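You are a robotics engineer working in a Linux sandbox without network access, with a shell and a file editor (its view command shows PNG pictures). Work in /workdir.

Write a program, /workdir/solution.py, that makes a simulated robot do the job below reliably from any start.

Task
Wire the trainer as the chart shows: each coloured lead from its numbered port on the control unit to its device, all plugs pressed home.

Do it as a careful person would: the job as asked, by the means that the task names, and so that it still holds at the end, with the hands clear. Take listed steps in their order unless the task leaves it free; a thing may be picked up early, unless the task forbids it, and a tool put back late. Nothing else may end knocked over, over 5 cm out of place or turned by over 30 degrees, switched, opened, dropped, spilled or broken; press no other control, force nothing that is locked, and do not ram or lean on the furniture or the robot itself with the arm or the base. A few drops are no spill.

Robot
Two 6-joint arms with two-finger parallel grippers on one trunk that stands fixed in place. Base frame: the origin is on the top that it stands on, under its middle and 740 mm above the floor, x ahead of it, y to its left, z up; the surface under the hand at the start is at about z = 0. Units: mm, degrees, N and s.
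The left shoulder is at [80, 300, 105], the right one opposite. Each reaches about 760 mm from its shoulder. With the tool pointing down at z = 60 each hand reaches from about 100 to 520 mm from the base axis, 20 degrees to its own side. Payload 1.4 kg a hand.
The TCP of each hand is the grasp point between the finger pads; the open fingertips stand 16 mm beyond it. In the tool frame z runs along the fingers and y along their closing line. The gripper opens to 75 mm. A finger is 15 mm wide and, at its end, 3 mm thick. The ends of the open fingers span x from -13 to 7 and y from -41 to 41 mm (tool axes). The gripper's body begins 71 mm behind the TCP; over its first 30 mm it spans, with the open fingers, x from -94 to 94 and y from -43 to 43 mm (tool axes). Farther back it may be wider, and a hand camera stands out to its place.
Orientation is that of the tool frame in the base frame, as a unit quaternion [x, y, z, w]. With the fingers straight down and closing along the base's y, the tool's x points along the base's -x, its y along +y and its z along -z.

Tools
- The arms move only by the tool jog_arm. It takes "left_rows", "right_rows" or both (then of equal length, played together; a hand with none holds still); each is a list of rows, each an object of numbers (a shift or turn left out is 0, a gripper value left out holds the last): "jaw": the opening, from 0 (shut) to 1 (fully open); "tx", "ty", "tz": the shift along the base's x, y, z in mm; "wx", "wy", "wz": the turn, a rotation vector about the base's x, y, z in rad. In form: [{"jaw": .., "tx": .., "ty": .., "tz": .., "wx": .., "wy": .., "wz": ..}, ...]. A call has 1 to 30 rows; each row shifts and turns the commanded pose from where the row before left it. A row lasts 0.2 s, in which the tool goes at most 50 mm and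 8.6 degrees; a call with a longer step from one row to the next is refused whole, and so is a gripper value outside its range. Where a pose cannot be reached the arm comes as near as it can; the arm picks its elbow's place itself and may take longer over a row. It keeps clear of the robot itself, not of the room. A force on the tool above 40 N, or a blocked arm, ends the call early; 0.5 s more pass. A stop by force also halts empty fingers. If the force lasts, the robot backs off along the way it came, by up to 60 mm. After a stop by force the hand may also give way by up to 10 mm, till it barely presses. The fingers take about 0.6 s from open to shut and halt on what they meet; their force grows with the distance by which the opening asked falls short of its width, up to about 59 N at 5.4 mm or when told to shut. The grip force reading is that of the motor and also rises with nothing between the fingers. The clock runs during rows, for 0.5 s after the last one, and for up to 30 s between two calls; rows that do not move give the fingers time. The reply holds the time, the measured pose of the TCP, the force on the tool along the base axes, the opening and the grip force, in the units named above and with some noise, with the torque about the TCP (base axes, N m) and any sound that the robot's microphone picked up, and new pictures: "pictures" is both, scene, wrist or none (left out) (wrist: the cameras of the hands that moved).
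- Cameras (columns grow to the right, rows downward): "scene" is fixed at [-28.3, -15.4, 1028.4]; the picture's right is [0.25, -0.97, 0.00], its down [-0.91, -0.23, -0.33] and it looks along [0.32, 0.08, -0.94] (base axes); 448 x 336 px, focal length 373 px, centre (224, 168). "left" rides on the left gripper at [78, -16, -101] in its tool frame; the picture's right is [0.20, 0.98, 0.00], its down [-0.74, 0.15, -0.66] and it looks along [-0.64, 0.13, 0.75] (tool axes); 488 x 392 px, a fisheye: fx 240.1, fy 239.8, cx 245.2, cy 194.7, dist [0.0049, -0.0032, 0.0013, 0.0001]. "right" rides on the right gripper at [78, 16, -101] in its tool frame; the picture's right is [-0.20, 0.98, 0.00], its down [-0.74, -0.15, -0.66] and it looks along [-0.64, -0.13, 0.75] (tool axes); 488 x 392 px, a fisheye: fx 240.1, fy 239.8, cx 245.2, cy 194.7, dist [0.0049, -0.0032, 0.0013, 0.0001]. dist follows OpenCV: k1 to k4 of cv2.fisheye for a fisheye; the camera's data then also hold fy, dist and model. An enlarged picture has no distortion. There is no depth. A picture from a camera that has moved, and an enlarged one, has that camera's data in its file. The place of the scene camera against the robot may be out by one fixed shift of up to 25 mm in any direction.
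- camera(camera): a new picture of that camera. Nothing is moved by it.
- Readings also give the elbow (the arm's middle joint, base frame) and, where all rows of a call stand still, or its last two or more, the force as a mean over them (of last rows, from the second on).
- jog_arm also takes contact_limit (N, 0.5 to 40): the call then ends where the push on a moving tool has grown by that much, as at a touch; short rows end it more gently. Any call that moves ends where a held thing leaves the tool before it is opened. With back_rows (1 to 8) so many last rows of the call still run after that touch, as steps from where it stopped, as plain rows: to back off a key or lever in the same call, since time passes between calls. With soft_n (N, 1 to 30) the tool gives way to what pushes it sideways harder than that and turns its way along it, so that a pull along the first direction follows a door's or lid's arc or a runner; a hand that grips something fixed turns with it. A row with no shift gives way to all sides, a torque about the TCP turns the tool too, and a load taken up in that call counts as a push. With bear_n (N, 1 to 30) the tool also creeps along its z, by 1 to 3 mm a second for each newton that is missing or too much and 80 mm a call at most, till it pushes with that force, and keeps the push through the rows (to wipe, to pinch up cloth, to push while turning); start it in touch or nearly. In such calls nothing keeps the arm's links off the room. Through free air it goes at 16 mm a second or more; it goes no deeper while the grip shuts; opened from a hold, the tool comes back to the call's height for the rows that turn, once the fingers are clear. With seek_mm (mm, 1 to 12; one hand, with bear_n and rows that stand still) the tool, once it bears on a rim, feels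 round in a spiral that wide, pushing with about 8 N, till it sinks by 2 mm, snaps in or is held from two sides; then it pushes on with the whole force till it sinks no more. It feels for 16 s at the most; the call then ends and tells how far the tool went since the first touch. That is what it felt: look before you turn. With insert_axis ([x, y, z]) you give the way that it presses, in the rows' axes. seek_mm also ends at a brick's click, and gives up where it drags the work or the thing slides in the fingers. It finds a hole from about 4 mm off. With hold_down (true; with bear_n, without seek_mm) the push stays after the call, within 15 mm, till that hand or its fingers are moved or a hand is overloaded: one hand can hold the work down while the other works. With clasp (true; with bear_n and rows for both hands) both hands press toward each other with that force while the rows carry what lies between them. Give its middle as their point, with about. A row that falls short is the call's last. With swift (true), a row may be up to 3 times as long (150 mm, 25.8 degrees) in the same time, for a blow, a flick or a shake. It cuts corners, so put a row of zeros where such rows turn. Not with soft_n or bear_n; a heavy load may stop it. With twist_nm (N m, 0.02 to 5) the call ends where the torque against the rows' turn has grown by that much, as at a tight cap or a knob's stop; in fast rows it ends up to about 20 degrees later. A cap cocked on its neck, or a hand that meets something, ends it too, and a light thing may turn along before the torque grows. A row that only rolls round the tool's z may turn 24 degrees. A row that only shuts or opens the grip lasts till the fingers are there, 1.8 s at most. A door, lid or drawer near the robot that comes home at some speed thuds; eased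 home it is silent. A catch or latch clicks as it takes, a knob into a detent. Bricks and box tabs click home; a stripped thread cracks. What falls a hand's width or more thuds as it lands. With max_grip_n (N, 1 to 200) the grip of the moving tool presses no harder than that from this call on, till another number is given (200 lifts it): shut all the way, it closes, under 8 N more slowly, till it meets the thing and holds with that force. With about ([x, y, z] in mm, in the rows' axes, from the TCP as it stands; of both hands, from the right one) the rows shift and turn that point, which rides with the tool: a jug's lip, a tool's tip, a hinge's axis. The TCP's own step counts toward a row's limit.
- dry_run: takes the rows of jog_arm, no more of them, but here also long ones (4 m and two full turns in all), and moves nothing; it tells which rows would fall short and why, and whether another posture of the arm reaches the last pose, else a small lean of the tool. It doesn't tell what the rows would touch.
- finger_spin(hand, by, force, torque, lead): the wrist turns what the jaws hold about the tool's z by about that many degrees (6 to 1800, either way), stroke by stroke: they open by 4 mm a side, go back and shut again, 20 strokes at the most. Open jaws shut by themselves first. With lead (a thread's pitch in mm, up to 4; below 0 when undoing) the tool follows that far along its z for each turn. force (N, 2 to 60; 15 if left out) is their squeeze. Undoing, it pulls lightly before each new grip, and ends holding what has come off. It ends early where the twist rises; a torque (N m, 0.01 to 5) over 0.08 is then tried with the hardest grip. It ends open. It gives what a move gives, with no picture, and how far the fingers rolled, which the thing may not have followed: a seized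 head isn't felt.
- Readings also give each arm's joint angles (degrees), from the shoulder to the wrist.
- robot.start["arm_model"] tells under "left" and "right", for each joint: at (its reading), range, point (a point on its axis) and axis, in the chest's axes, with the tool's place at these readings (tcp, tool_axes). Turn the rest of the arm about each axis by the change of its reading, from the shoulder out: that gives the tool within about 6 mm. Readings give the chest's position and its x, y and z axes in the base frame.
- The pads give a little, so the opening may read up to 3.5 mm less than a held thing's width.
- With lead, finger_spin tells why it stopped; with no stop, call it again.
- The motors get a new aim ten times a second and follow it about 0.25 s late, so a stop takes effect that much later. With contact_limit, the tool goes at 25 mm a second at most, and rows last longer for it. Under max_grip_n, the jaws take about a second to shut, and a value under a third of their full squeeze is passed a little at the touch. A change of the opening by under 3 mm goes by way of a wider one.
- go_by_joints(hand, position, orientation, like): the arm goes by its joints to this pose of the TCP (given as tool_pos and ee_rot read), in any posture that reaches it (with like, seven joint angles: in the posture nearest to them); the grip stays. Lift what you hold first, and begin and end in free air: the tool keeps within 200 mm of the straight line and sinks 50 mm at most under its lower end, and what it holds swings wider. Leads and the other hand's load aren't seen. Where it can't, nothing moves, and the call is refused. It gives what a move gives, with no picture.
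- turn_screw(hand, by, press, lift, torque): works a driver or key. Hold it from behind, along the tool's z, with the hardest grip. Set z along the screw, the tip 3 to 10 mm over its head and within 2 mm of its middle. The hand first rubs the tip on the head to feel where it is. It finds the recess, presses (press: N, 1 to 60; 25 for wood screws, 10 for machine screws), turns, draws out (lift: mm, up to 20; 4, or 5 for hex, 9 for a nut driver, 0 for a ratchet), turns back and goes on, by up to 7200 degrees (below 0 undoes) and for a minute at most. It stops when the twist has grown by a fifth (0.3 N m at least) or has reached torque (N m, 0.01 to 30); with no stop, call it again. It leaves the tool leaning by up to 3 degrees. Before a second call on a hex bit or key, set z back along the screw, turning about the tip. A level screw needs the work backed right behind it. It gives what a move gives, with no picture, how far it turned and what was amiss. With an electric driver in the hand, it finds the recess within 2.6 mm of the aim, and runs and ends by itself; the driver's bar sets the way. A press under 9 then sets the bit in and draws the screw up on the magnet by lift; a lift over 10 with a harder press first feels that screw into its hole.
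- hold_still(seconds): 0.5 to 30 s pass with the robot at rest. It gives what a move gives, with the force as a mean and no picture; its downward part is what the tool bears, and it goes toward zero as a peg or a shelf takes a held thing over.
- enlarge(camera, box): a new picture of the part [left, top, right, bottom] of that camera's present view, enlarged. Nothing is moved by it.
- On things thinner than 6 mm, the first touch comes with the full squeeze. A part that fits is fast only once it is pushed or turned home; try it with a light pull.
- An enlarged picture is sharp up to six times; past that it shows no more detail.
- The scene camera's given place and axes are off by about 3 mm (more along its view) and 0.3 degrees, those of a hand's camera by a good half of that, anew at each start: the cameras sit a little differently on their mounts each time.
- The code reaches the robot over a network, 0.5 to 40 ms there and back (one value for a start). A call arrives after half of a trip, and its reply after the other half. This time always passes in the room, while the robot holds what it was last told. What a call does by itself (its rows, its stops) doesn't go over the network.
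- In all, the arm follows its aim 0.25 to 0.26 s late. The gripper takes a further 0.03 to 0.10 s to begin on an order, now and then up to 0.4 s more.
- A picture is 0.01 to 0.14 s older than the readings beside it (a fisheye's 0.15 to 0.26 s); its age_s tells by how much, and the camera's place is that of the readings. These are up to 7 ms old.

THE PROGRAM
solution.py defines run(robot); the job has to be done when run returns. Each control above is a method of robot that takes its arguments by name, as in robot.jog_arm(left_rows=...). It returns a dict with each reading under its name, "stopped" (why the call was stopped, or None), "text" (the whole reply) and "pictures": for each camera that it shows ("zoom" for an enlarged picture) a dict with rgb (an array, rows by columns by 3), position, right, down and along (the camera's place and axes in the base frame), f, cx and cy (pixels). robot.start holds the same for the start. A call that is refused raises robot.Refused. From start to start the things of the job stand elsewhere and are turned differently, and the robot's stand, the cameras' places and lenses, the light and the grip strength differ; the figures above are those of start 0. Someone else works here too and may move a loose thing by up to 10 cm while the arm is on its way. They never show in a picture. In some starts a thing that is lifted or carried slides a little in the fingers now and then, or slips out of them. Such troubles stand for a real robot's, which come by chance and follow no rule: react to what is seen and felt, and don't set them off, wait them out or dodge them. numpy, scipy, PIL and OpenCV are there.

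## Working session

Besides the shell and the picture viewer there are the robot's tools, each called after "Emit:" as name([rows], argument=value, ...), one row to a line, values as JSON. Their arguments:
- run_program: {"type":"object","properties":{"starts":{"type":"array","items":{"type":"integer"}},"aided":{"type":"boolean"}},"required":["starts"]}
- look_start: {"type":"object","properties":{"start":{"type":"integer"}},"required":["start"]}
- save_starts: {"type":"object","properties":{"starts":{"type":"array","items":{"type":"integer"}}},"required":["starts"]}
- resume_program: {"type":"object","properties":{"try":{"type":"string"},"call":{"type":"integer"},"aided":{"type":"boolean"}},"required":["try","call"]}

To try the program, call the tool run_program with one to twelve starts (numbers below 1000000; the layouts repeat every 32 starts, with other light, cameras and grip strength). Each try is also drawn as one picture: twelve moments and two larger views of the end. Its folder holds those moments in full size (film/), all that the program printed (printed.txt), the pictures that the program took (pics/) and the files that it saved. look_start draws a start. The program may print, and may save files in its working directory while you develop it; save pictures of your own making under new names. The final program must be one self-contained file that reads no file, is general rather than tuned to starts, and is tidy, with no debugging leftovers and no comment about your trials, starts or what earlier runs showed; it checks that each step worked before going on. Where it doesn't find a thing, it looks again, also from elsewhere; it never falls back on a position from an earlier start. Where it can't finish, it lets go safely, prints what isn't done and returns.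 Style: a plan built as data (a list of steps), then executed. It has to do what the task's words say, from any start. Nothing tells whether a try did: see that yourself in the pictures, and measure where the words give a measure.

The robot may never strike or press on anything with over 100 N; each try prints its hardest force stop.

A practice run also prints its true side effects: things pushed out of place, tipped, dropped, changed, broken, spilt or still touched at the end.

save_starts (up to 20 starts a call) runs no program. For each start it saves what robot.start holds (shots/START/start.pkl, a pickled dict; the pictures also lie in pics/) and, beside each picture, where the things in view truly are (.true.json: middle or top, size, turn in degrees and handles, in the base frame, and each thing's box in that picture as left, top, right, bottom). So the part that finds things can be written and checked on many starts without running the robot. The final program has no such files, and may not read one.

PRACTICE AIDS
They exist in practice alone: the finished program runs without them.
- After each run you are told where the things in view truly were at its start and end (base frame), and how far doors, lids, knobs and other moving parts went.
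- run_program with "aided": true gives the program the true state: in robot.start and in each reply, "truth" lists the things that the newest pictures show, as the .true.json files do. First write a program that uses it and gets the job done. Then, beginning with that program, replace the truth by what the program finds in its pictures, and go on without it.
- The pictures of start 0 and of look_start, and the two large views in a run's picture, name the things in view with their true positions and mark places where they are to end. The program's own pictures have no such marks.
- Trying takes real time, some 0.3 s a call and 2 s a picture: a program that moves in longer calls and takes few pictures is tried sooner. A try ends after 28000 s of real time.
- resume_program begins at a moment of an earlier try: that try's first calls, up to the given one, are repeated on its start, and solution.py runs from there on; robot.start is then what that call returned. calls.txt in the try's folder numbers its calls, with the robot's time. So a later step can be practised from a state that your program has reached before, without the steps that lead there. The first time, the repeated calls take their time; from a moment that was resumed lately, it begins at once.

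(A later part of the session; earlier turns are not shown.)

```bash
cd /workdir; ls -la . src tools runs; wc -l src/*.py
```

```text
.:
total 68
drwxr-xr-x  9 agent agent  4096 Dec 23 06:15 .
drwxr-xr-x 22 root  root   4096 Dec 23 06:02 ..
drwxr-xr-x  2 agent agent  4096 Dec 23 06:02 pics
drwxr-xr-x 10 agent agent  4096 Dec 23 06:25 runs
drwxr-xr-x 34 agent agent  4096 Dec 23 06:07 shots
-rw-r--r--  1 agent agent 27826 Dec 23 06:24 solution.py
drwxr-xr-x  2 agent agent  4096 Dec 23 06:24 src
drwxr-xr-x  3 agent agent  4096 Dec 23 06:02 start0
drwxr-xr-x  3 agent agent  4096 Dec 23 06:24 tools
drwxr-xr-x  2 agent agent  4096 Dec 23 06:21 view

runs:
total 40
drwxr-xr-x 10 agent agent 4096 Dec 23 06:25 .
drwxr-xr-x  9 agent agent 4096 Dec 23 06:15 ..
drwxr-xr-x  3 agent agent 4096 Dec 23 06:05 002_start1
drwxr-xr-x  4 agent agent 4096 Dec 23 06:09 004_start0
drwxr-xr-x  4 agent agent 4096 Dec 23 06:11 005_start0
drwxr-xr-x  4 agent agent 4096 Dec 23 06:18 006_start0
drwxr-xr-x  4 agent agent 4096 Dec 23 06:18 006_start5
drwxr-xr-x  4 agent agent 4096 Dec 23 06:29 007_start0
drwxr-xr-x  4 agent agent 4096 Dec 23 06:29 007_start5
drwxr-xr-x  4 agent agent 4096 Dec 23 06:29 007_start9

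src:
total 44
drwxr-xr-x 2 agent agent 4096 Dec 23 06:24 .
drwxr-xr-x 9 agent agent 4096 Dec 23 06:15 ..
-rw-r--r-- 1 agent agent 6042 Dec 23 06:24 a_base.py
-rw-r--r-- 1 agent agent 6343 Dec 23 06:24 b_face.py
-rw-r--r-- 1 agent agent 4688 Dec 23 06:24 c_arm.py
-rw-r--r-- 1 agent agent 2266 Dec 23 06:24 d_plug.py
-rw-r--r-- 1 agent agent 7006 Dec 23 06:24 e_hand.py

tools:
total 92
drwxr-xr-x 3 agent agent  4096 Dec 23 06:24 .
drwxr-xr-x 9 agent agent  4096 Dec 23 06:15 ..
drwxr-xr-x 2 agent agent  4096 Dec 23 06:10 __pycache__
-rw-r--r-- 1 agent agent  1960 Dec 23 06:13 ba0.py
-rw-r--r-- 1 agent agent  6095 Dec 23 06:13 ba1.py
-rw-r--r-- 1 agent agent   261 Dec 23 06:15 build.py
-rw-r--r-- 1 agent agent   926 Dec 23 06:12 cam.py
-rw-r--r-- 1 agent agent 26345 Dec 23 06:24 core.py
-rw-r--r-- 1 agent agent  1892 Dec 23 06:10 dev.py
-rw-r--r-- 1 agent agent  1276 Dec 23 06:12 kin.py
-rw-r--r-- 1 agent agent   861 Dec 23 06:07 mont.py
-rw-r--r-- 1 agent agent   417 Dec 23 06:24 rec.py
-rw-r--r-- 1 agent agent  2210 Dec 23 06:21 t_dq.py
-rw-r--r-- 1 agent agent   696 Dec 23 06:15 t_lock.py
-rw-r--r-- 1 agent agent  1481 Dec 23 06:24 x.py
-rw-r--r-- 1 agent agent  1352 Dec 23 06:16 x_fing.py
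  141 src/a_base.py
  119 src/b_face.py
   94 src/c_arm.py
   43 src/d_plug.py
  127 src/e_hand.py
  524 total
```

```bash
cd /workdir; cat src/a_base.py src/b_face.py
```

```text
"""Wires the trainer as its chart shows.

The hands' readings are degrees and millimetres off, so each hand measures its true pose with its own
camera against the trainer's front face. Unless said otherwise, poses are 4 x 4 matrices in the trainer
frame: origin on the table under the middle of the four ports, x into the face, y to the left, z up.
"""
import itertools

import cv2
import numpy as np
from scipy.spatial.transform import Rotation

CHART = [("red", "1", "MOTOR"), ("yellow", "2", "BEAM"), ("blue", "3", "VALVE"), ("green", "4", "COLOUR")]
SOCKET_Y = {"BEAM": 280.0, "COLOUR": 175.0, "1": 69.0, "2": 23.0, "3": -23.0, "4": -69.0,
            "MOTOR": -175.0, "VALVE": -280.0}
SOCKET_Z = 34.0
HOLE_R, RING_INNER_R, RING_OUTER_R = 3.25, 5.9, 10.4


# ---------------------------------------------------------------- geometry

def frame(rotation=np.eye(3), origin=(0, 0, 0)):
    result = np.eye(4)
    result[:3, :3], result[:3, 3] = rotation, origin
    return result


def turn(vector):
    return cv2.Rodrigues(np.asarray(vector, float))[0]


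def turn_vector(rotation):
    return Rotation.from_matrix(rotation).as_rotvec()


def placed(x=0.0, y=0.0, z=0.0, yaw=0.0, pitch=0.0, roll=0.0):
    return frame(Rotation.from_euler("ZYX", [yaw, pitch, roll], degrees=True).as_matrix(), (x, y, z))


def inverse(pose):
    return frame(pose[:3, :3].T, -pose[:3, :3].T @ pose[:3, 3])


def carry(pose, points):
    return np.asarray(points, float) @ pose[:3, :3].T + pose[:3, 3]


def shifted(pose, step):
    """The pose moved by step[:3] and turned about its own origin by step[3:]."""
    step = np.r_[step, np.zeros(6 - len(step))]
    return frame(turn(step[3:]) @ pose[:3, :3], pose[:3, 3] + step[:3])


def step_between(a, b):
    return np.r_[b[:3, 3] - a[:3, 3], turn_vector(b[:3, :3] @ a[:3, :3].T)]


def yaw_of(pose):
    return np.degrees(np.arctan2(pose[1, 0], pose[0, 0]))


def unit(vectors):
    return vectors / (np.linalg.norm(vectors, axis=-1, keepdims=True) + 1e-12)


# ---------------------------------------------------------------- pictures

class Picture:
    """One picture with its lens. Points are given in the camera's frame."""

    def __init__(self, data, balance=None):
        rgb = np.asarray(data["rgb"], np.float32)
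        if balance is None:
            lit = rgb[(rgb.min(2) > 50) & (rgb.max(2) < 245)]
            balance = 1 / np.median(lit / lit.mean(1, keepdims=True), axis=0) if len(lit) else np.ones(3, np.float32)
        self.balance, self.rgb = balance, rgb * balance
        self.grey = cv2.GaussianBlur(self.rgb.mean(2), (0, 0), 0.6)
        self.size = np.array(self.rgb.shape[1::-1])
        self.focal = np.array([data["f"], data.get("fy", data["f"])])
        self.centre = np.array([data["cx"], data["cy"]])
        self.dist = data["dist"] if data.get("model") == "fisheye" else None
        axes = Rotation.from_matrix(np.array([data["right"], data["down"], data["along"]]).T)
        self.reading = frame(axes.as_matrix(), data["position"])

    def project(self, points):
        if self.dist is None:
            scale = 1 / np.maximum(points[..., 2], 1.0)
        else:
            radius = np.hypot(points[..., 0], points[..., 1]) + 1e-9
            angle = np.arctan2(radius, points[..., 2])
            scale = angle * np.polyval(np.r_[self.dist[::-1], 1.0], angle ** 2) / radius
        return points[..., :2] * scale[..., None] * self.focal + self.centre

    def shows(self, pixels, margin=2):
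        inside = ((pixels > margin) & (pixels < self.size - margin)).all(-1)
        if self.dist is not None:
            inside &= np.linalg.norm((pixels - self.centre) / self.focal, axis=-1) < 1.03
        return inside

    @staticmethod
    def sample(image, pixels, interpolation=cv2.INTER_LINEAR):
        grid = np.clip(pixels - 0.5, -9, 4000).astype(np.float32)
        return cv2.remap(image, grid[..., 0], grid[..., 1], interpolation, borderMode=cv2.BORDER_REPLICATE)


def find_edges(picture, image, points, normals, tangents, reach, least):
    """Looks up to `reach` mm across model edges for the steepest rise of `image` along the normals.

    Returns the pixels found, the edges' normals in the picture, pixels per mm and which were found.
    """
    pixels = picture.project(points)
    along = picture.project(points + 0.05 * tangents) - pixels
    across = unit(np.c_[-along[:, 1], along[:, 0]])
    scale = ((picture.project(points + 0.05 * normals) - pixels) * across).sum(1) / 0.05
    across *= np.sign(scale)[:, None]
    scale = np.abs(scale) + 1e-6
    spacing = np.maximum(reach * scale, 1.5) / 10
    line = pixels[:, None] + across[:, None] * (spacing[:, None] * np.arange(-12, 13))[..., None]
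    profile = picture.sample(image, line, cv2.INTER_CUBIC)
    rise = (profile[:, 2:] - profile[:, :-2]) / (2 * spacing[:, None])
    rows, peak = np.arange(len(points)), rise[:, 1:-1].argmax(1) + 1
    before, top, after = rise[rows, peak - 1], rise[rows, peak], rise[rows, peak + 1]
    found = (top > least) & (top >= before) & (top >= after) & picture.shows(line).all(1)
    offset = peak - 11 + np.clip((before - after) / (2 * (before - 2 * top + after) - 1e-9), -1, 1)
    return pixels + across * (offset * spacing)[:, None], across, scale, found


def robust_fit(misfit, covariance, start=None, worth=1.0, rounds=4):
    """Gauss-Newton with a prior round zero. Misfits are in units of their noise, and outliers fade.

    Returns the best step, the misfits that are left, and the step's covariance.
    """
    root = np.linalg.cholesky(covariance)
    x = np.zeros(len(root)) if start is None else np.linalg.solve(root, start)
    for _ in range(rounds):
        now = misfit(root @ x)
        slope = np.stack([(misfit(root @ (x + d)) - now) / 1e-3 for d in np.eye(len(x)) * 1e-3], 1)
        weighted = worth * slope.T / (1 + (now / 2) ** 2) ** 2
        normal = weighted @ slope + np.eye(len(x))
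        x = x - np.linalg.solve(normal, weighted @ now + x)
    return root @ x, misfit(root @ x), root @ np.linalg.inv(normal) @ root.T


# ---------------------------------------------------------------- the trainer's face

def face_labels():
    """Each label as middle y, middle z, half width and half height."""
    labels = {"unit": (0.0, SOCKET_Z + 47.9, 45.0, 7.0)}
    for name, y in SOCKET_Y.items():
        labels[name] = (y, SOCKET_Z + 22.9, 8.5, 8.5) if name.isdigit() else (y, SOCKET_Z + 25.9, 36.0, 7.0)
    return labels


def face_edges():
    """Points on the outlines of holes, rings and labels, with normals that point to the brighter side."""
    points, normals, wide = [], [], []
    for name, y in SOCKET_Y.items():
        circles = [(HOLE_R, 1, 12)]
        if name not in ("COLOUR", "BEAM"):
            circles += [(RING_INNER_R, 1, 14), (RING_OUTER_R, -1, 24)]
        for radius, side, count in circles:
            for angle in np.arange(count) * 2 * np.pi / count:
                way = np.array([0, np.cos(angle), np.sin(angle)])
                points.append((0, y, SOCKET_Z) + radius * way)
                normals.append(side * way)
                wide.append(radius != RING_INNER_R)
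    for name, (y, z, width, height) in face_labels().items():
        if name == "COLOUR":
            continue
        for side in (-1, 1):
            across = np.linspace(-1, 1, 6 if name.isdigit() else 14) * (width - 1.5)
            upward = np.linspace(-1, 1, 6) * (height - 1.5)
            points += [(0, y + d, z + side * height) for d in across] + [(0, y + side * width, z + d) for d in upward]
            normals += [(0, 0, -side)] * len(across) + [(0, -side, 0)] * len(upward)
            wide += [True] * (len(across) + len(upward))
    return np.array(points, float), np.array(normals, float), np.array(wide)


def face_contrast(rgb, valid):
    """Fine brightness contrast and coarse yellow-blue contrast of a flattened picture."""
    def blurred(image, width):
        return cv2.GaussianBlur(image * valid, (0, 0), width) / (cv2.GaussianBlur(valid, (0, 0), width) + 1e-3)
    level = np.log(rgb + 25)
    fine = blurred(level.mean(2), 0.7) - blurred(level.mean(2), 3)
    fine /= np.sqrt(blurred(fine ** 2, 5)) + 0.06
    tint = level[..., 0] - level[..., 2]
    return np.dstack([fine, np.clip(tint - np.median(tint), -0.8, 0.8) * 0.4]).astype(np.float32) * valid[..., None]


def face_grid(margin_y=0, margin_z=0):
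    """Points 2 mm apart on the plane of the face."""
    y, z = np.meshgrid(np.arange(324 + margin_y, -325 - margin_y, -2.0), np.arange(94 + margin_z, 11 - margin_z, -2.0))
    return np.stack([0 * y, y, z], -1)


def face_pattern():
    """How the face looks from the front, and which points of face_grid belong to it."""
    _, y, z = np.moveaxis(face_grid(), -1, 0)
    rgb, solid = np.full(y.shape + (3,), 130, np.float32), np.zeros(y.shape, np.float32)
    paints = {"BEAM": (170, 130, 15), "COLOUR": (165, 165, 165), "MOTOR": (35, 35, 35), "VALVE": (25, 65, 120)}
    for middle, width, top, paint in [(0, 99, 92, (85, 88, 92))] + [(SOCKET_Y[n], 39, 71, p) for n, p in paints.items()]:
        box = (abs(y - middle) < width) & (z < top)
        rgb[box], solid[box] = paint, 1
    for middle, level, width, height in face_labels().values():
        rgb[(abs(y - middle) < width) & (abs(z - level) < height)] = 170
        rgb[(abs(y - middle) < 0.65 * width - 2) & (abs(z - level) < 0.65 * height)] = 105
    for middle in SOCKET_Y.values():
        radius = np.hypot(y - middle, z - SOCKET_Z)
        rgb[(radius > RING_INNER_R) & (radius < RING_OUTER_R)] = 150
        rgb[radius < HOLE_R] = 40
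    return face_contrast(rgb, solid), solid


FACE_POINTS, FACE_NORMALS, FACE_WIDE = face_edges()
FACE_PATTERN, FACE_SOLID = face_pattern()


def match_face(picture, hidden, guesses, margin_y, margin_z):
    """Slides the face's pattern over the picture from each guess; gives the camera poses, best first."""
    grid, rated = face_grid(margin_y, margin_z), []
    smooth = cv2.GaussianBlur(picture.rgb, (0, 0), 0.7)
    for guess in guesses:
        pixels = picture.project(carry(inverse(guess), grid))
        valid = picture.shows(pixels) * (1 - picture.sample(hidden, pixels))
        seen = face_contrast(picture.sample(smooth, pixels), valid.astype(np.float32))
        score = cv2.matchTemplate(seen, FACE_PATTERN, cv2.TM_CCORR)
        energy = cv2.matchTemplate((seen ** 2).sum(2), FACE_SOLID, cv2.TM_CCORR)
        score /= np.sqrt(np.abs(energy) + 100)
        row, column = np.unravel_index(score.argmax(), score.shape)
        rated.append((score.max(), shifted(guess, [0, 2 * column - margin_y, 2 * row - margin_z])))
    return [camera for _, camera in sorted(rated, key=lambda entry: -entry[0])]


def fit_face(pictures, hidden, expected, covariance, camera, reaches):
    """Fits the camera's pose, from `camera` on, to the face's edges in pictures taken from one place.

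    Returns the pose, its covariance, how many edge points agree with it, and their share of those in view.
    """
    for reach in reaches:
        chosen = FACE_WIDE | (reach < 1.6)
        points, normals = FACE_POINTS[chosen], FACE_NORMALS[chosen]
        local = carry(inverse(camera), points)
        ways = normals @ camera[:3, :3], np.cross(normals, [1, 0, 0]) @ camera[:3, :3]
        unseen = pictures[0].sample(hidden, pictures[0].project(local)[None])[0] < 0.01
        matches, in_view = [], 0
        for picture in sorted(pictures, key=lambda p: -p.focal[0]):
            pixels, across, scale, found = find_edges(picture, picture.grey, local, *ways, reach, 1.5)
            shown = unseen & picture.shows(picture.project(local), 6) & (scale > 0.25)
            unseen, in_view, use = unseen & ~shown, in_view + shown.sum(), shown & found
            noise = np.hypot(0.3, 0.35 * max(reach - 0.6, 0) * scale)
            matches.append((picture, points[use], pixels[use], across[use] / noise[use, None]))

        def misfit(step):
            back = inverse(shifted(expected, step))
            return np.concatenate([((picture.project(carry(back, model)) - pixels) * across).sum(1)
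                                   for picture, model, pixels, across in matches])
        step, rest, left = robust_fit(misfit, covariance, step_between(expected, camera), 0.3, 3)
        camera = shifted(expected, step)
    agreeing = int((abs(rest) < 2).sum())
    return camera, left, agreeing, agreeing / max(1, in_view)
```

```bash
cd /workdir; cat src/c_arm.py src/d_plug.py src/e_hand.py; cat tools/rec.py tools/x.py tools/build.py
```

```text
# ---------------------------------------------------------------- the arms

JOINTS = [0, 1, 3, 4, 5, 6]
DEAD_BAND = np.radians([0.2, 0.9, 1.0, 0.7, 0.6, 0.6])
FULL_OPENING = 75.0
ROW_KEYS = ("tx", "ty", "tz", "wx", "wy", "wz")


def tool_pose(x, y, z, yaw=0.0, tilt=30.0):
    """Fingers down, closing across the heading `yaw`, and swung ahead by `tilt`."""
    return placed(x, y, z, yaw, 180 - tilt)


class Arm:
    """Kinematics and motion of one arm. Poses are in the base frame, as the motors read them."""

    def __init__(self, robot, side):
        self.robot, self.side = robot, side
        model, chest = robot.start["arm_model"][side], np.array(robot.start["chest position"])
        self.zero = np.radians(model["at"])[JOINTS]
        self.limits = np.radians(model["range"])[JOINTS]
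        self.pivots = np.array(model["point"])[JOINTS] + chest
        self.axes = unit(np.array(model["axis"])[JOINTS])
        self.home = frame(Rotation.from_matrix(np.array(model["tool_axes"]).T).as_matrix(), model["tcp"] + chest)
        self.mount = inverse(self.home) @ Picture(robot.start["pictures"][side]).reading
        self.note(robot.start)
        self.aim = self.joints.copy()
        self.lead = np.array([-DEAD_BAND, DEAD_BAND])

    def forward(self, joints):
        """The tool's pose and its Jacobian."""
        link, pivots, axes = np.eye(4), [], []
        for pivot, axis, angle in zip(self.pivots, self.axes, joints - self.zero):
            pivots.append(carry(link, pivot))
            axes.append(link[:3, :3] @ axis)
            rotation = turn(axis * angle)
            link = link @ frame(rotation, pivot - rotation @ pivot)
        pose = link @ self.home
        return pose, np.r_[np.cross(axes, pose[:3, 3] - pivots).T, np.transpose(axes)]

    def solve(self, pose, joints=None):
        """Joint angles for a pose of the tool, and by how many mm they miss it."""
        joints = np.array(self.zero if joints is None else joints)
        weights = np.array([1, 1, 1, 200, 200, 200.0])
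        for _ in range(40):
            reached, slope = self.forward(joints)
            miss, slope = step_between(reached, pose) * weights, slope * weights[:, None]
            if np.linalg.norm(miss) < 1e-3:
                break
            change = np.linalg.solve(slope.T @ slope + 20 * np.eye(6), slope.T @ miss)
            joints = np.clip(joints + change * min(1, 0.4 / (abs(change).max() + 1e-9)), *self.limits.T)
        return joints, np.linalg.norm(miss)

    def note(self, reply):
        pose = frame(Rotation.from_quat(reply[self.side + "_ee_rot"]).as_matrix(), reply[self.side + "_tool_pos"])
        self.joints = self.solve(pose, np.radians(reply[self.side + "_joint angles"])[JOINTS])[0]
        self.opening = reply[self.side + "_grip_width"]
        self.force = np.array(reply[self.side + "_wrist_force"])
        self.reply = reply

    def play(self, rows, **options):
        for first in range(0, len(rows), 30):
            self.note(self.robot.jog_arm(**{self.side + "_rows": rows[first:first + 30]}, **options))
            if self.reply["stopped"]:
                self.aim = self.joints.copy()
                return False
        return True

    def glide(self, aims, stride=25.0, rest=2, opening=None, **options):
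        """Moves the aim in straight lines through the poses of these joint angles, `stride` mm a row."""
        rows = []
        for aim in aims:
            step = step_between(self.forward(self.aim)[0], self.forward(aim)[0])
            count = int(max(np.linalg.norm(step[:3]), 240 * np.linalg.norm(step[3:])) / stride) + 1
            rows += [dict(zip(ROW_KEYS, (step / count).tolist())) for _ in range(count)]
            self.aim = np.array(aim)
        rows += [{"tx": 0.0} for _ in range(rest)]
        if opening is not None:
            rows[0]["jaw"] = opening / FULL_OPENING
        return self.play(rows, **options)

    def steer(self, joints, stride=25.0, **options):
        """One move to these joint angles. The aim leads each joint by what its friction was last seen to take."""
        wanted, before, each = joints - self.joints, self.joints, np.arange(6)
        way = (wanted > 0).astype(int)
        driven = abs(wanted) > np.radians([0.02, 0.03, 0.03, 0.06, 0.06, 0.2])
        done = self.glide([np.where(driven, joints + self.lead[way, each], self.aim)], stride, 4, **options)
        lag, stuck = self.aim - self.joints, (self.joints - before) * np.sign(wanted) < np.radians(0.05)
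        lag += stuck * np.sign(wanted) * 0.1 * DEAD_BAND
        if done:
            self.lead[way[driven], each[driven]] = np.clip(lag, -3 * DEAD_BAND, 3 * DEAD_BAND)[driven]
        return done


# ---------------------------------------------------------------- plugs

HUES = {"red": 2.0, "yellow": 47.0, "green": 135.0, "blue": 218.0}
BODY_HALF, BODY_LENGTH, BODY_ROUND = 7.5, 30.0, 3.0
PIN_LENGTH, BOOT_LENGTH = 10.0, 11.0


def body_points(half=BODY_HALF, length=BODY_LENGTH, rounding=BODY_ROUND):
    """The surface of a plug's body. A plug's frame lies in the body's middle, with x along the pin."""
    ways = unit(np.array(list(itertools.product((0, 0.5, 1), repeat=3))[1:]))
    corner = np.array([length / 2, half, half]) - rounding + rounding * np.unique(ways.round(6), axis=0)
    return np.vstack([corner * signs for signs in itertools.product((-1, 1), repeat=3)])


def round_points(*rings):
    """The surface of a round part of a plug, from pairs of x and radius."""
    angles = np.arange(24) * np.pi / 12
    return np.vstack([np.c_[np.full(24, x), radius * np.cos(angles), radius * np.sin(angles)] for x, radius in rings])


def likeness(picture, colour):
    """How much of a lead's colour each pixel has, whatever its shade: from 0 to about 1."""
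    hue, _, value = cv2.split(cv2.cvtColor(picture.rgb, cv2.COLOR_RGB2HSV))
    chroma = value - picture.rgb.min(2)
    off = abs((hue - HUES[colour] + 180) % 360 - 180)
    return cv2.GaussianBlur(np.clip(chroma / (value + 25) / 0.5, 0, 1) * np.clip((30 - off) / 12, 0, 1), (0, 0), 0.7)


def outline(picture, pose, surface, spacing=1.0):
    """Points of a convex part's outline as seen in `pose`, with inward normals and tangents, in its own frame."""
    order = cv2.convexHull(picture.project(carry(pose, surface)).astype(np.float32), returnPoints=False)[:, 0]
    corners = surface[np.r_[order, order[0]]]
    sight = unit(corners - inverse(pose)[:3, 3])
    run = np.r_[0, np.cumsum(np.linalg.norm(np.cross(np.diff(corners, axis=0), sight[1:]), axis=1) + 1e-6)]
    stops = np.arange(0, run[-1], spacing)
    side = np.searchsorted(run, stops, "right") - 1
    tangents = np.diff(corners, axis=0)[side]
    points = corners[side] + tangents * ((stops - run[side]) / np.diff(run)[side])[:, None]
    normals = unit(np.cross(tangents, sight[side]))
    normals *= np.sign(((surface.mean(0) - points) * normals).sum(1))[:, None]
    return points, normals, np.cross(sight[side], normals)


# ---------------------------------------------------------------- the hands

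FINGER_SECTIONS = [((7, -11), 5, 19), ((10, -28), 9, -14), ((10, -48), 28, -54), ((10, -48), 28, -75)]


class Hand(Arm):
    """An arm that keeps track of where its tool truly is in the trainer frame.

    A Kalman filter holds the trainer's pose in the base frame, each joint's offset and its sag under load.
    """

    def __init__(self, robot, side):
        super().__init__(robot, side)
        self.lens = Picture(robot.start["pictures"][side])
        self.trainer = None
        self.errors = np.zeros(18)
        self.doubt = np.diag(np.r_[[20.0] * 3, np.radians([0.7, 0.7, 3] + [2] * 6 + [1.5] * 6)] ** 2)
        self.seen_at = self.joints

    def offsets(self, joints, errors):
        pose, slope = self.forward(joints)
        weight = carry(pose, [-40, 0, -130]) - pose[:3, 3]
        load = (slope[2] + np.cross(slope[3:].T, weight)[:, 2]) / [400, 400, 300, 100, 100, 100]
        return errors[6:12] + errors[12:] * load

    def tool(self, joints=None, errors=None):
        joints, errors = self.joints if joints is None else joints, self.errors if errors is None else errors
        return inverse(shifted(self.trainer, errors[:6])) @ self.forward(joints + self.offsets(joints, errors))[0]

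    def joints_for(self, tool):
        """The joint readings at which the tool truly has this pose, and by how many mm they miss it."""
        joints, miss = self.solve(shifted(self.trainer, self.errors[:6]) @ tool, self.joints)
        return joints - self.offsets(joints - self.offsets(joints, self.errors), self.errors), miss

    def hidden(self):
        """Where the gripper hides the view of its camera."""
        parts = [[(x, side * (self.opening / 2 + y), z) for xs, thick, z in FINGER_SECTIONS[k:k + 2]
                  for x in xs for y in (-2, thick)] for side in (-1, 1) for k in range(3)]
        parts.append(list(itertools.product((8, -90), (-48, 48), (-60, -130))))
        mask = np.zeros(self.lens.grey.shape, np.float32)
        for corners in map(np.array, parts):
            pixels = self.lens.project(carry(inverse(self.mount), (corners[:, None] + corners).reshape(-1, 3) / 2))
            cv2.fillConvexPoly(mask, cv2.convexHull(pixels.astype(np.int32)), 1)
        return mask

    def enlarge(self, middle, half, balance):
        left, top = np.clip(np.round(middle - half), 0, self.lens.size - 2 * half).astype(int).tolist()
        reply = self.robot.enlarge(camera=self.side, box=[left, top, left + 2 * half, top + 2 * half])
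        return Picture(reply["pictures"]["zoom"], balance)

    def shoot(self):
        self.note(self.robot.jog_arm(**{self.side + "_rows": [{"tx": 0.0}]}, pictures="wrist"))
        return Picture(self.reply["pictures"][self.side])

    def find_trainer(self):
        whole = self.shoot()
        hidden = self.hidden()
        guesses = [placed(0, 0, SOCKET_Z, roll=roll) @ inverse(placed(x, 0, SOCKET_Z, yaw)) @ whole.reading
                   for x in range(380, 580, 20) for yaw in range(-12, 13, 4) for roll in (-4.5, -1.5, 1.5, 4.5)]
        loose = np.diag(np.r_[[20.0] * 3, np.radians([4] * 3)] ** 2)
        fits = [fit_face([whole], hidden, camera, loose, camera, (5, 4, 3, 2, 1.2, 0.7))
                for camera in match_face(whole, hidden, guesses, 200, 50)[:5]]
        camera, _, agreeing, share = max(fits, key=lambda fit: fit[2])
        if agreeing < 120 or share < 0.5:
            return False
        trainer = whole.reading @ inverse(camera)
        self.trainer = placed(trainer[0, 3], trainer[1, 3], 0, yaw_of(trainer))
        return self.look(start=camera)

    def look(self, details=(), start=None):
        """Takes pictures, enlarged at the `details` (point, half width in pixels), and corrects the filter by them."""
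        whole = self.shoot()
        hidden, expected = self.hidden(), self.tool() @ self.mount
        back = inverse(expected if start is None else start)
        pixels = whole.project(carry(back, FACE_POINTS))
        pixels = pixels[whole.shows(pixels) & (whole.sample(hidden, pixels[None])[0] == 0)]
        pixels = pixels[abs(pixels[:, 0] - whole.centre[0]) < 200]
        self.details = [self.enlarge(whole.project(carry(back, point)), half, whole.balance) for point, half in details]
        self.pictures = [whole]
        for _ in range(2):
            if len(pixels) > 15:
                near = abs(pixels[:, None] - pixels).max(2) < 66
                group = near[near.sum(1).argmax()]
                self.pictures.append(self.enlarge((pixels[group].min(0) + pixels[group].max(0)) / 2, 70, whole.balance))
                pixels = pixels[~group]
        self.pictures += self.details

        moved = np.minimum(abs(self.joints - self.seen_at), 0.3)
        self.doubt[6:12, 6:12] += np.diag(np.radians(0.05) ** 2 + np.radians(0.4) ** 2 * moved / 0.3)
        self.seen_at = self.joints
        slope = np.stack([step_between(expected, self.tool(errors=self.errors + d) @ self.mount) / 1e-4
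                          for d in np.eye(len(self.errors)) * 1e-4], 1)
        covariance = slope @ self.doubt @ slope.T
        fit = fit_face(self.pictures, hidden, expected, covariance, expected if start is None else start,
                       (4, 3, 2, 1.2, 0.7, 0.6))
        if fit[3] < 0.55:
            guesses = [shifted(expected, [x, 0, 0, roll, 0, yaw]) for x in (-10, 0, 10)
                       for roll in (-0.03, 0, 0.03) for yaw in (-0.03, 0, 0.03)]
            fit = max([fit] + [fit_face(self.pictures, hidden, expected, covariance, camera, (4, 3, 2, 1.2, 0.7, 0.6))
                               for camera in match_face(whole, hidden, guesses, 30, 24)[:2]], key=lambda f: f[2])
        camera, left, agreeing, share = fit
        self.debug = (self.side, self.joints, camera, left, agreeing, share, step_between(self.tool(), camera @ inverse(self.mount)))
        if agreeing < 20 or share < 0.5:
            return False
        gain = self.doubt @ slope.T @ np.linalg.inv(covariance)
        for _ in range(2):
            self.errors = self.errors + gain @ step_between(self.tool() @ self.mount, camera)
        self.doubt -= gain @ (covariance - left) @ gain.T
        return True

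    def go(self, *tools, stride=25.0, **options):
        """Moves through these poses of the tool, ending within a few mm of the last."""
        aims = [self.joints_for(tool)[0] for tool in tools]
        if len(aims) > 1 and not self.glide(aims[:-1], stride, 0, **options):
            return False
        return self.steer(aims[-1], stride, **options)

    def settle(self, tool, within=0.5, tries=6):
        """Brings the tool to this pose in spite of the joints' friction."""
        for _ in range(tries):
            miss = step_between(self.tool(), tool)
            if np.linalg.norm(miss[:3]) < within and np.linalg.norm(miss[3:]) < np.radians(1 + within):
                return True
            self.steer(self.joints_for(tool)[0], 12.0)
        return False

import pickle, time
np.set_printoptions(precision=1,suppress=True,linewidth=200)
DEG=np.array([1,1,1,57.3,57.3,57.3])
class Rec:
    def __init__(s,r): s.r=r; s.start=r.start; s.Refused=r.Refused; s.log=[('start',{},r.start)]
    def __getattr__(s,n):
        def f(**kw):
            r=getattr(s.r,n)(**kw); s.log.append((n,kw,r)); return r
        return f
    def save(s): pickle.dump(s.log,open('log.pkl','wb'))

import pickle, time
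np.set_printoptions(precision=1,suppress=True,linewidth=200)
DEG=np.array([1,1,1,57.3,57.3,57.3])
class Rec:
    def __init__(s,r): s.r=r; s.start=r.start; s.Refused=r.Refused; s.log=[('start',{},r.start)]
    def __getattr__(s,n):
        def f(**kw):
            r=getattr(s.r,n)(**kw); s.log.append((n,kw,r)); return r
        return f
    def save(s): pickle.dump(s.log,open('log.pkl','wb'))
def run(robot):
    robot=Rec(robot); D=[]
    H={h:Hand(robot,h) for h in('left','right')}
    rng=np.random.default_rng(1)
    for h,sg in(('left',1),('right',-1)):
        a=H[h]; a.glide([a.solve(tool_pose(270,150*sg,220,0,20))[0]],rest=4,opening=40)
        print(a.find_trainer(),a.trainer[:3,3],yaw_of(a.trainer)); D.append(a.debug)
        n=0
        while n<16:
            T=tool_pose(rng.uniform(-170,-40),sg*rng.uniform(-30,330)-a.trainer[1,3],rng.uniform(42,90),rng.uniform(-35,35)*(n%2),30)
            if a.joints_for(T)[1]>.1: continue
            n+=1; a.go(T); e=[np.linalg.norm(step_between(a.tool(),T)[:3])]
            for k in range(4):
                a.settle(T,.2,1); e.append(np.linalg.norm(step_between(a.tool(),T)[:3]))
            ok=a.look(); D.append(a.debug); print(h[0],T[:3,3],np.array(e),ok,a.debug[4],round(a.debug[5],2),a.debug[6]*DEG,np.degrees(a.lead).ravel())
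        print(a.errors[:3],np.degrees(a.errors[3:]))
        a.glide([a.solve(tool_pose(300,330*sg,150))[0]])
    pickle.dump((robot.start,D),open('dq.pkl','wb'))
import glob,sys
src=''.join(open(f).read() for f in sorted(glob.glob('/workdir/src/*.py')))
open('/workdir/tools/core.py','w').write(src)
if len(sys.argv)>1: open('/workdir/solution.py','w').write(src+(open(sys.argv[1]).read() if sys.argv[1]!='final' else ''))
```

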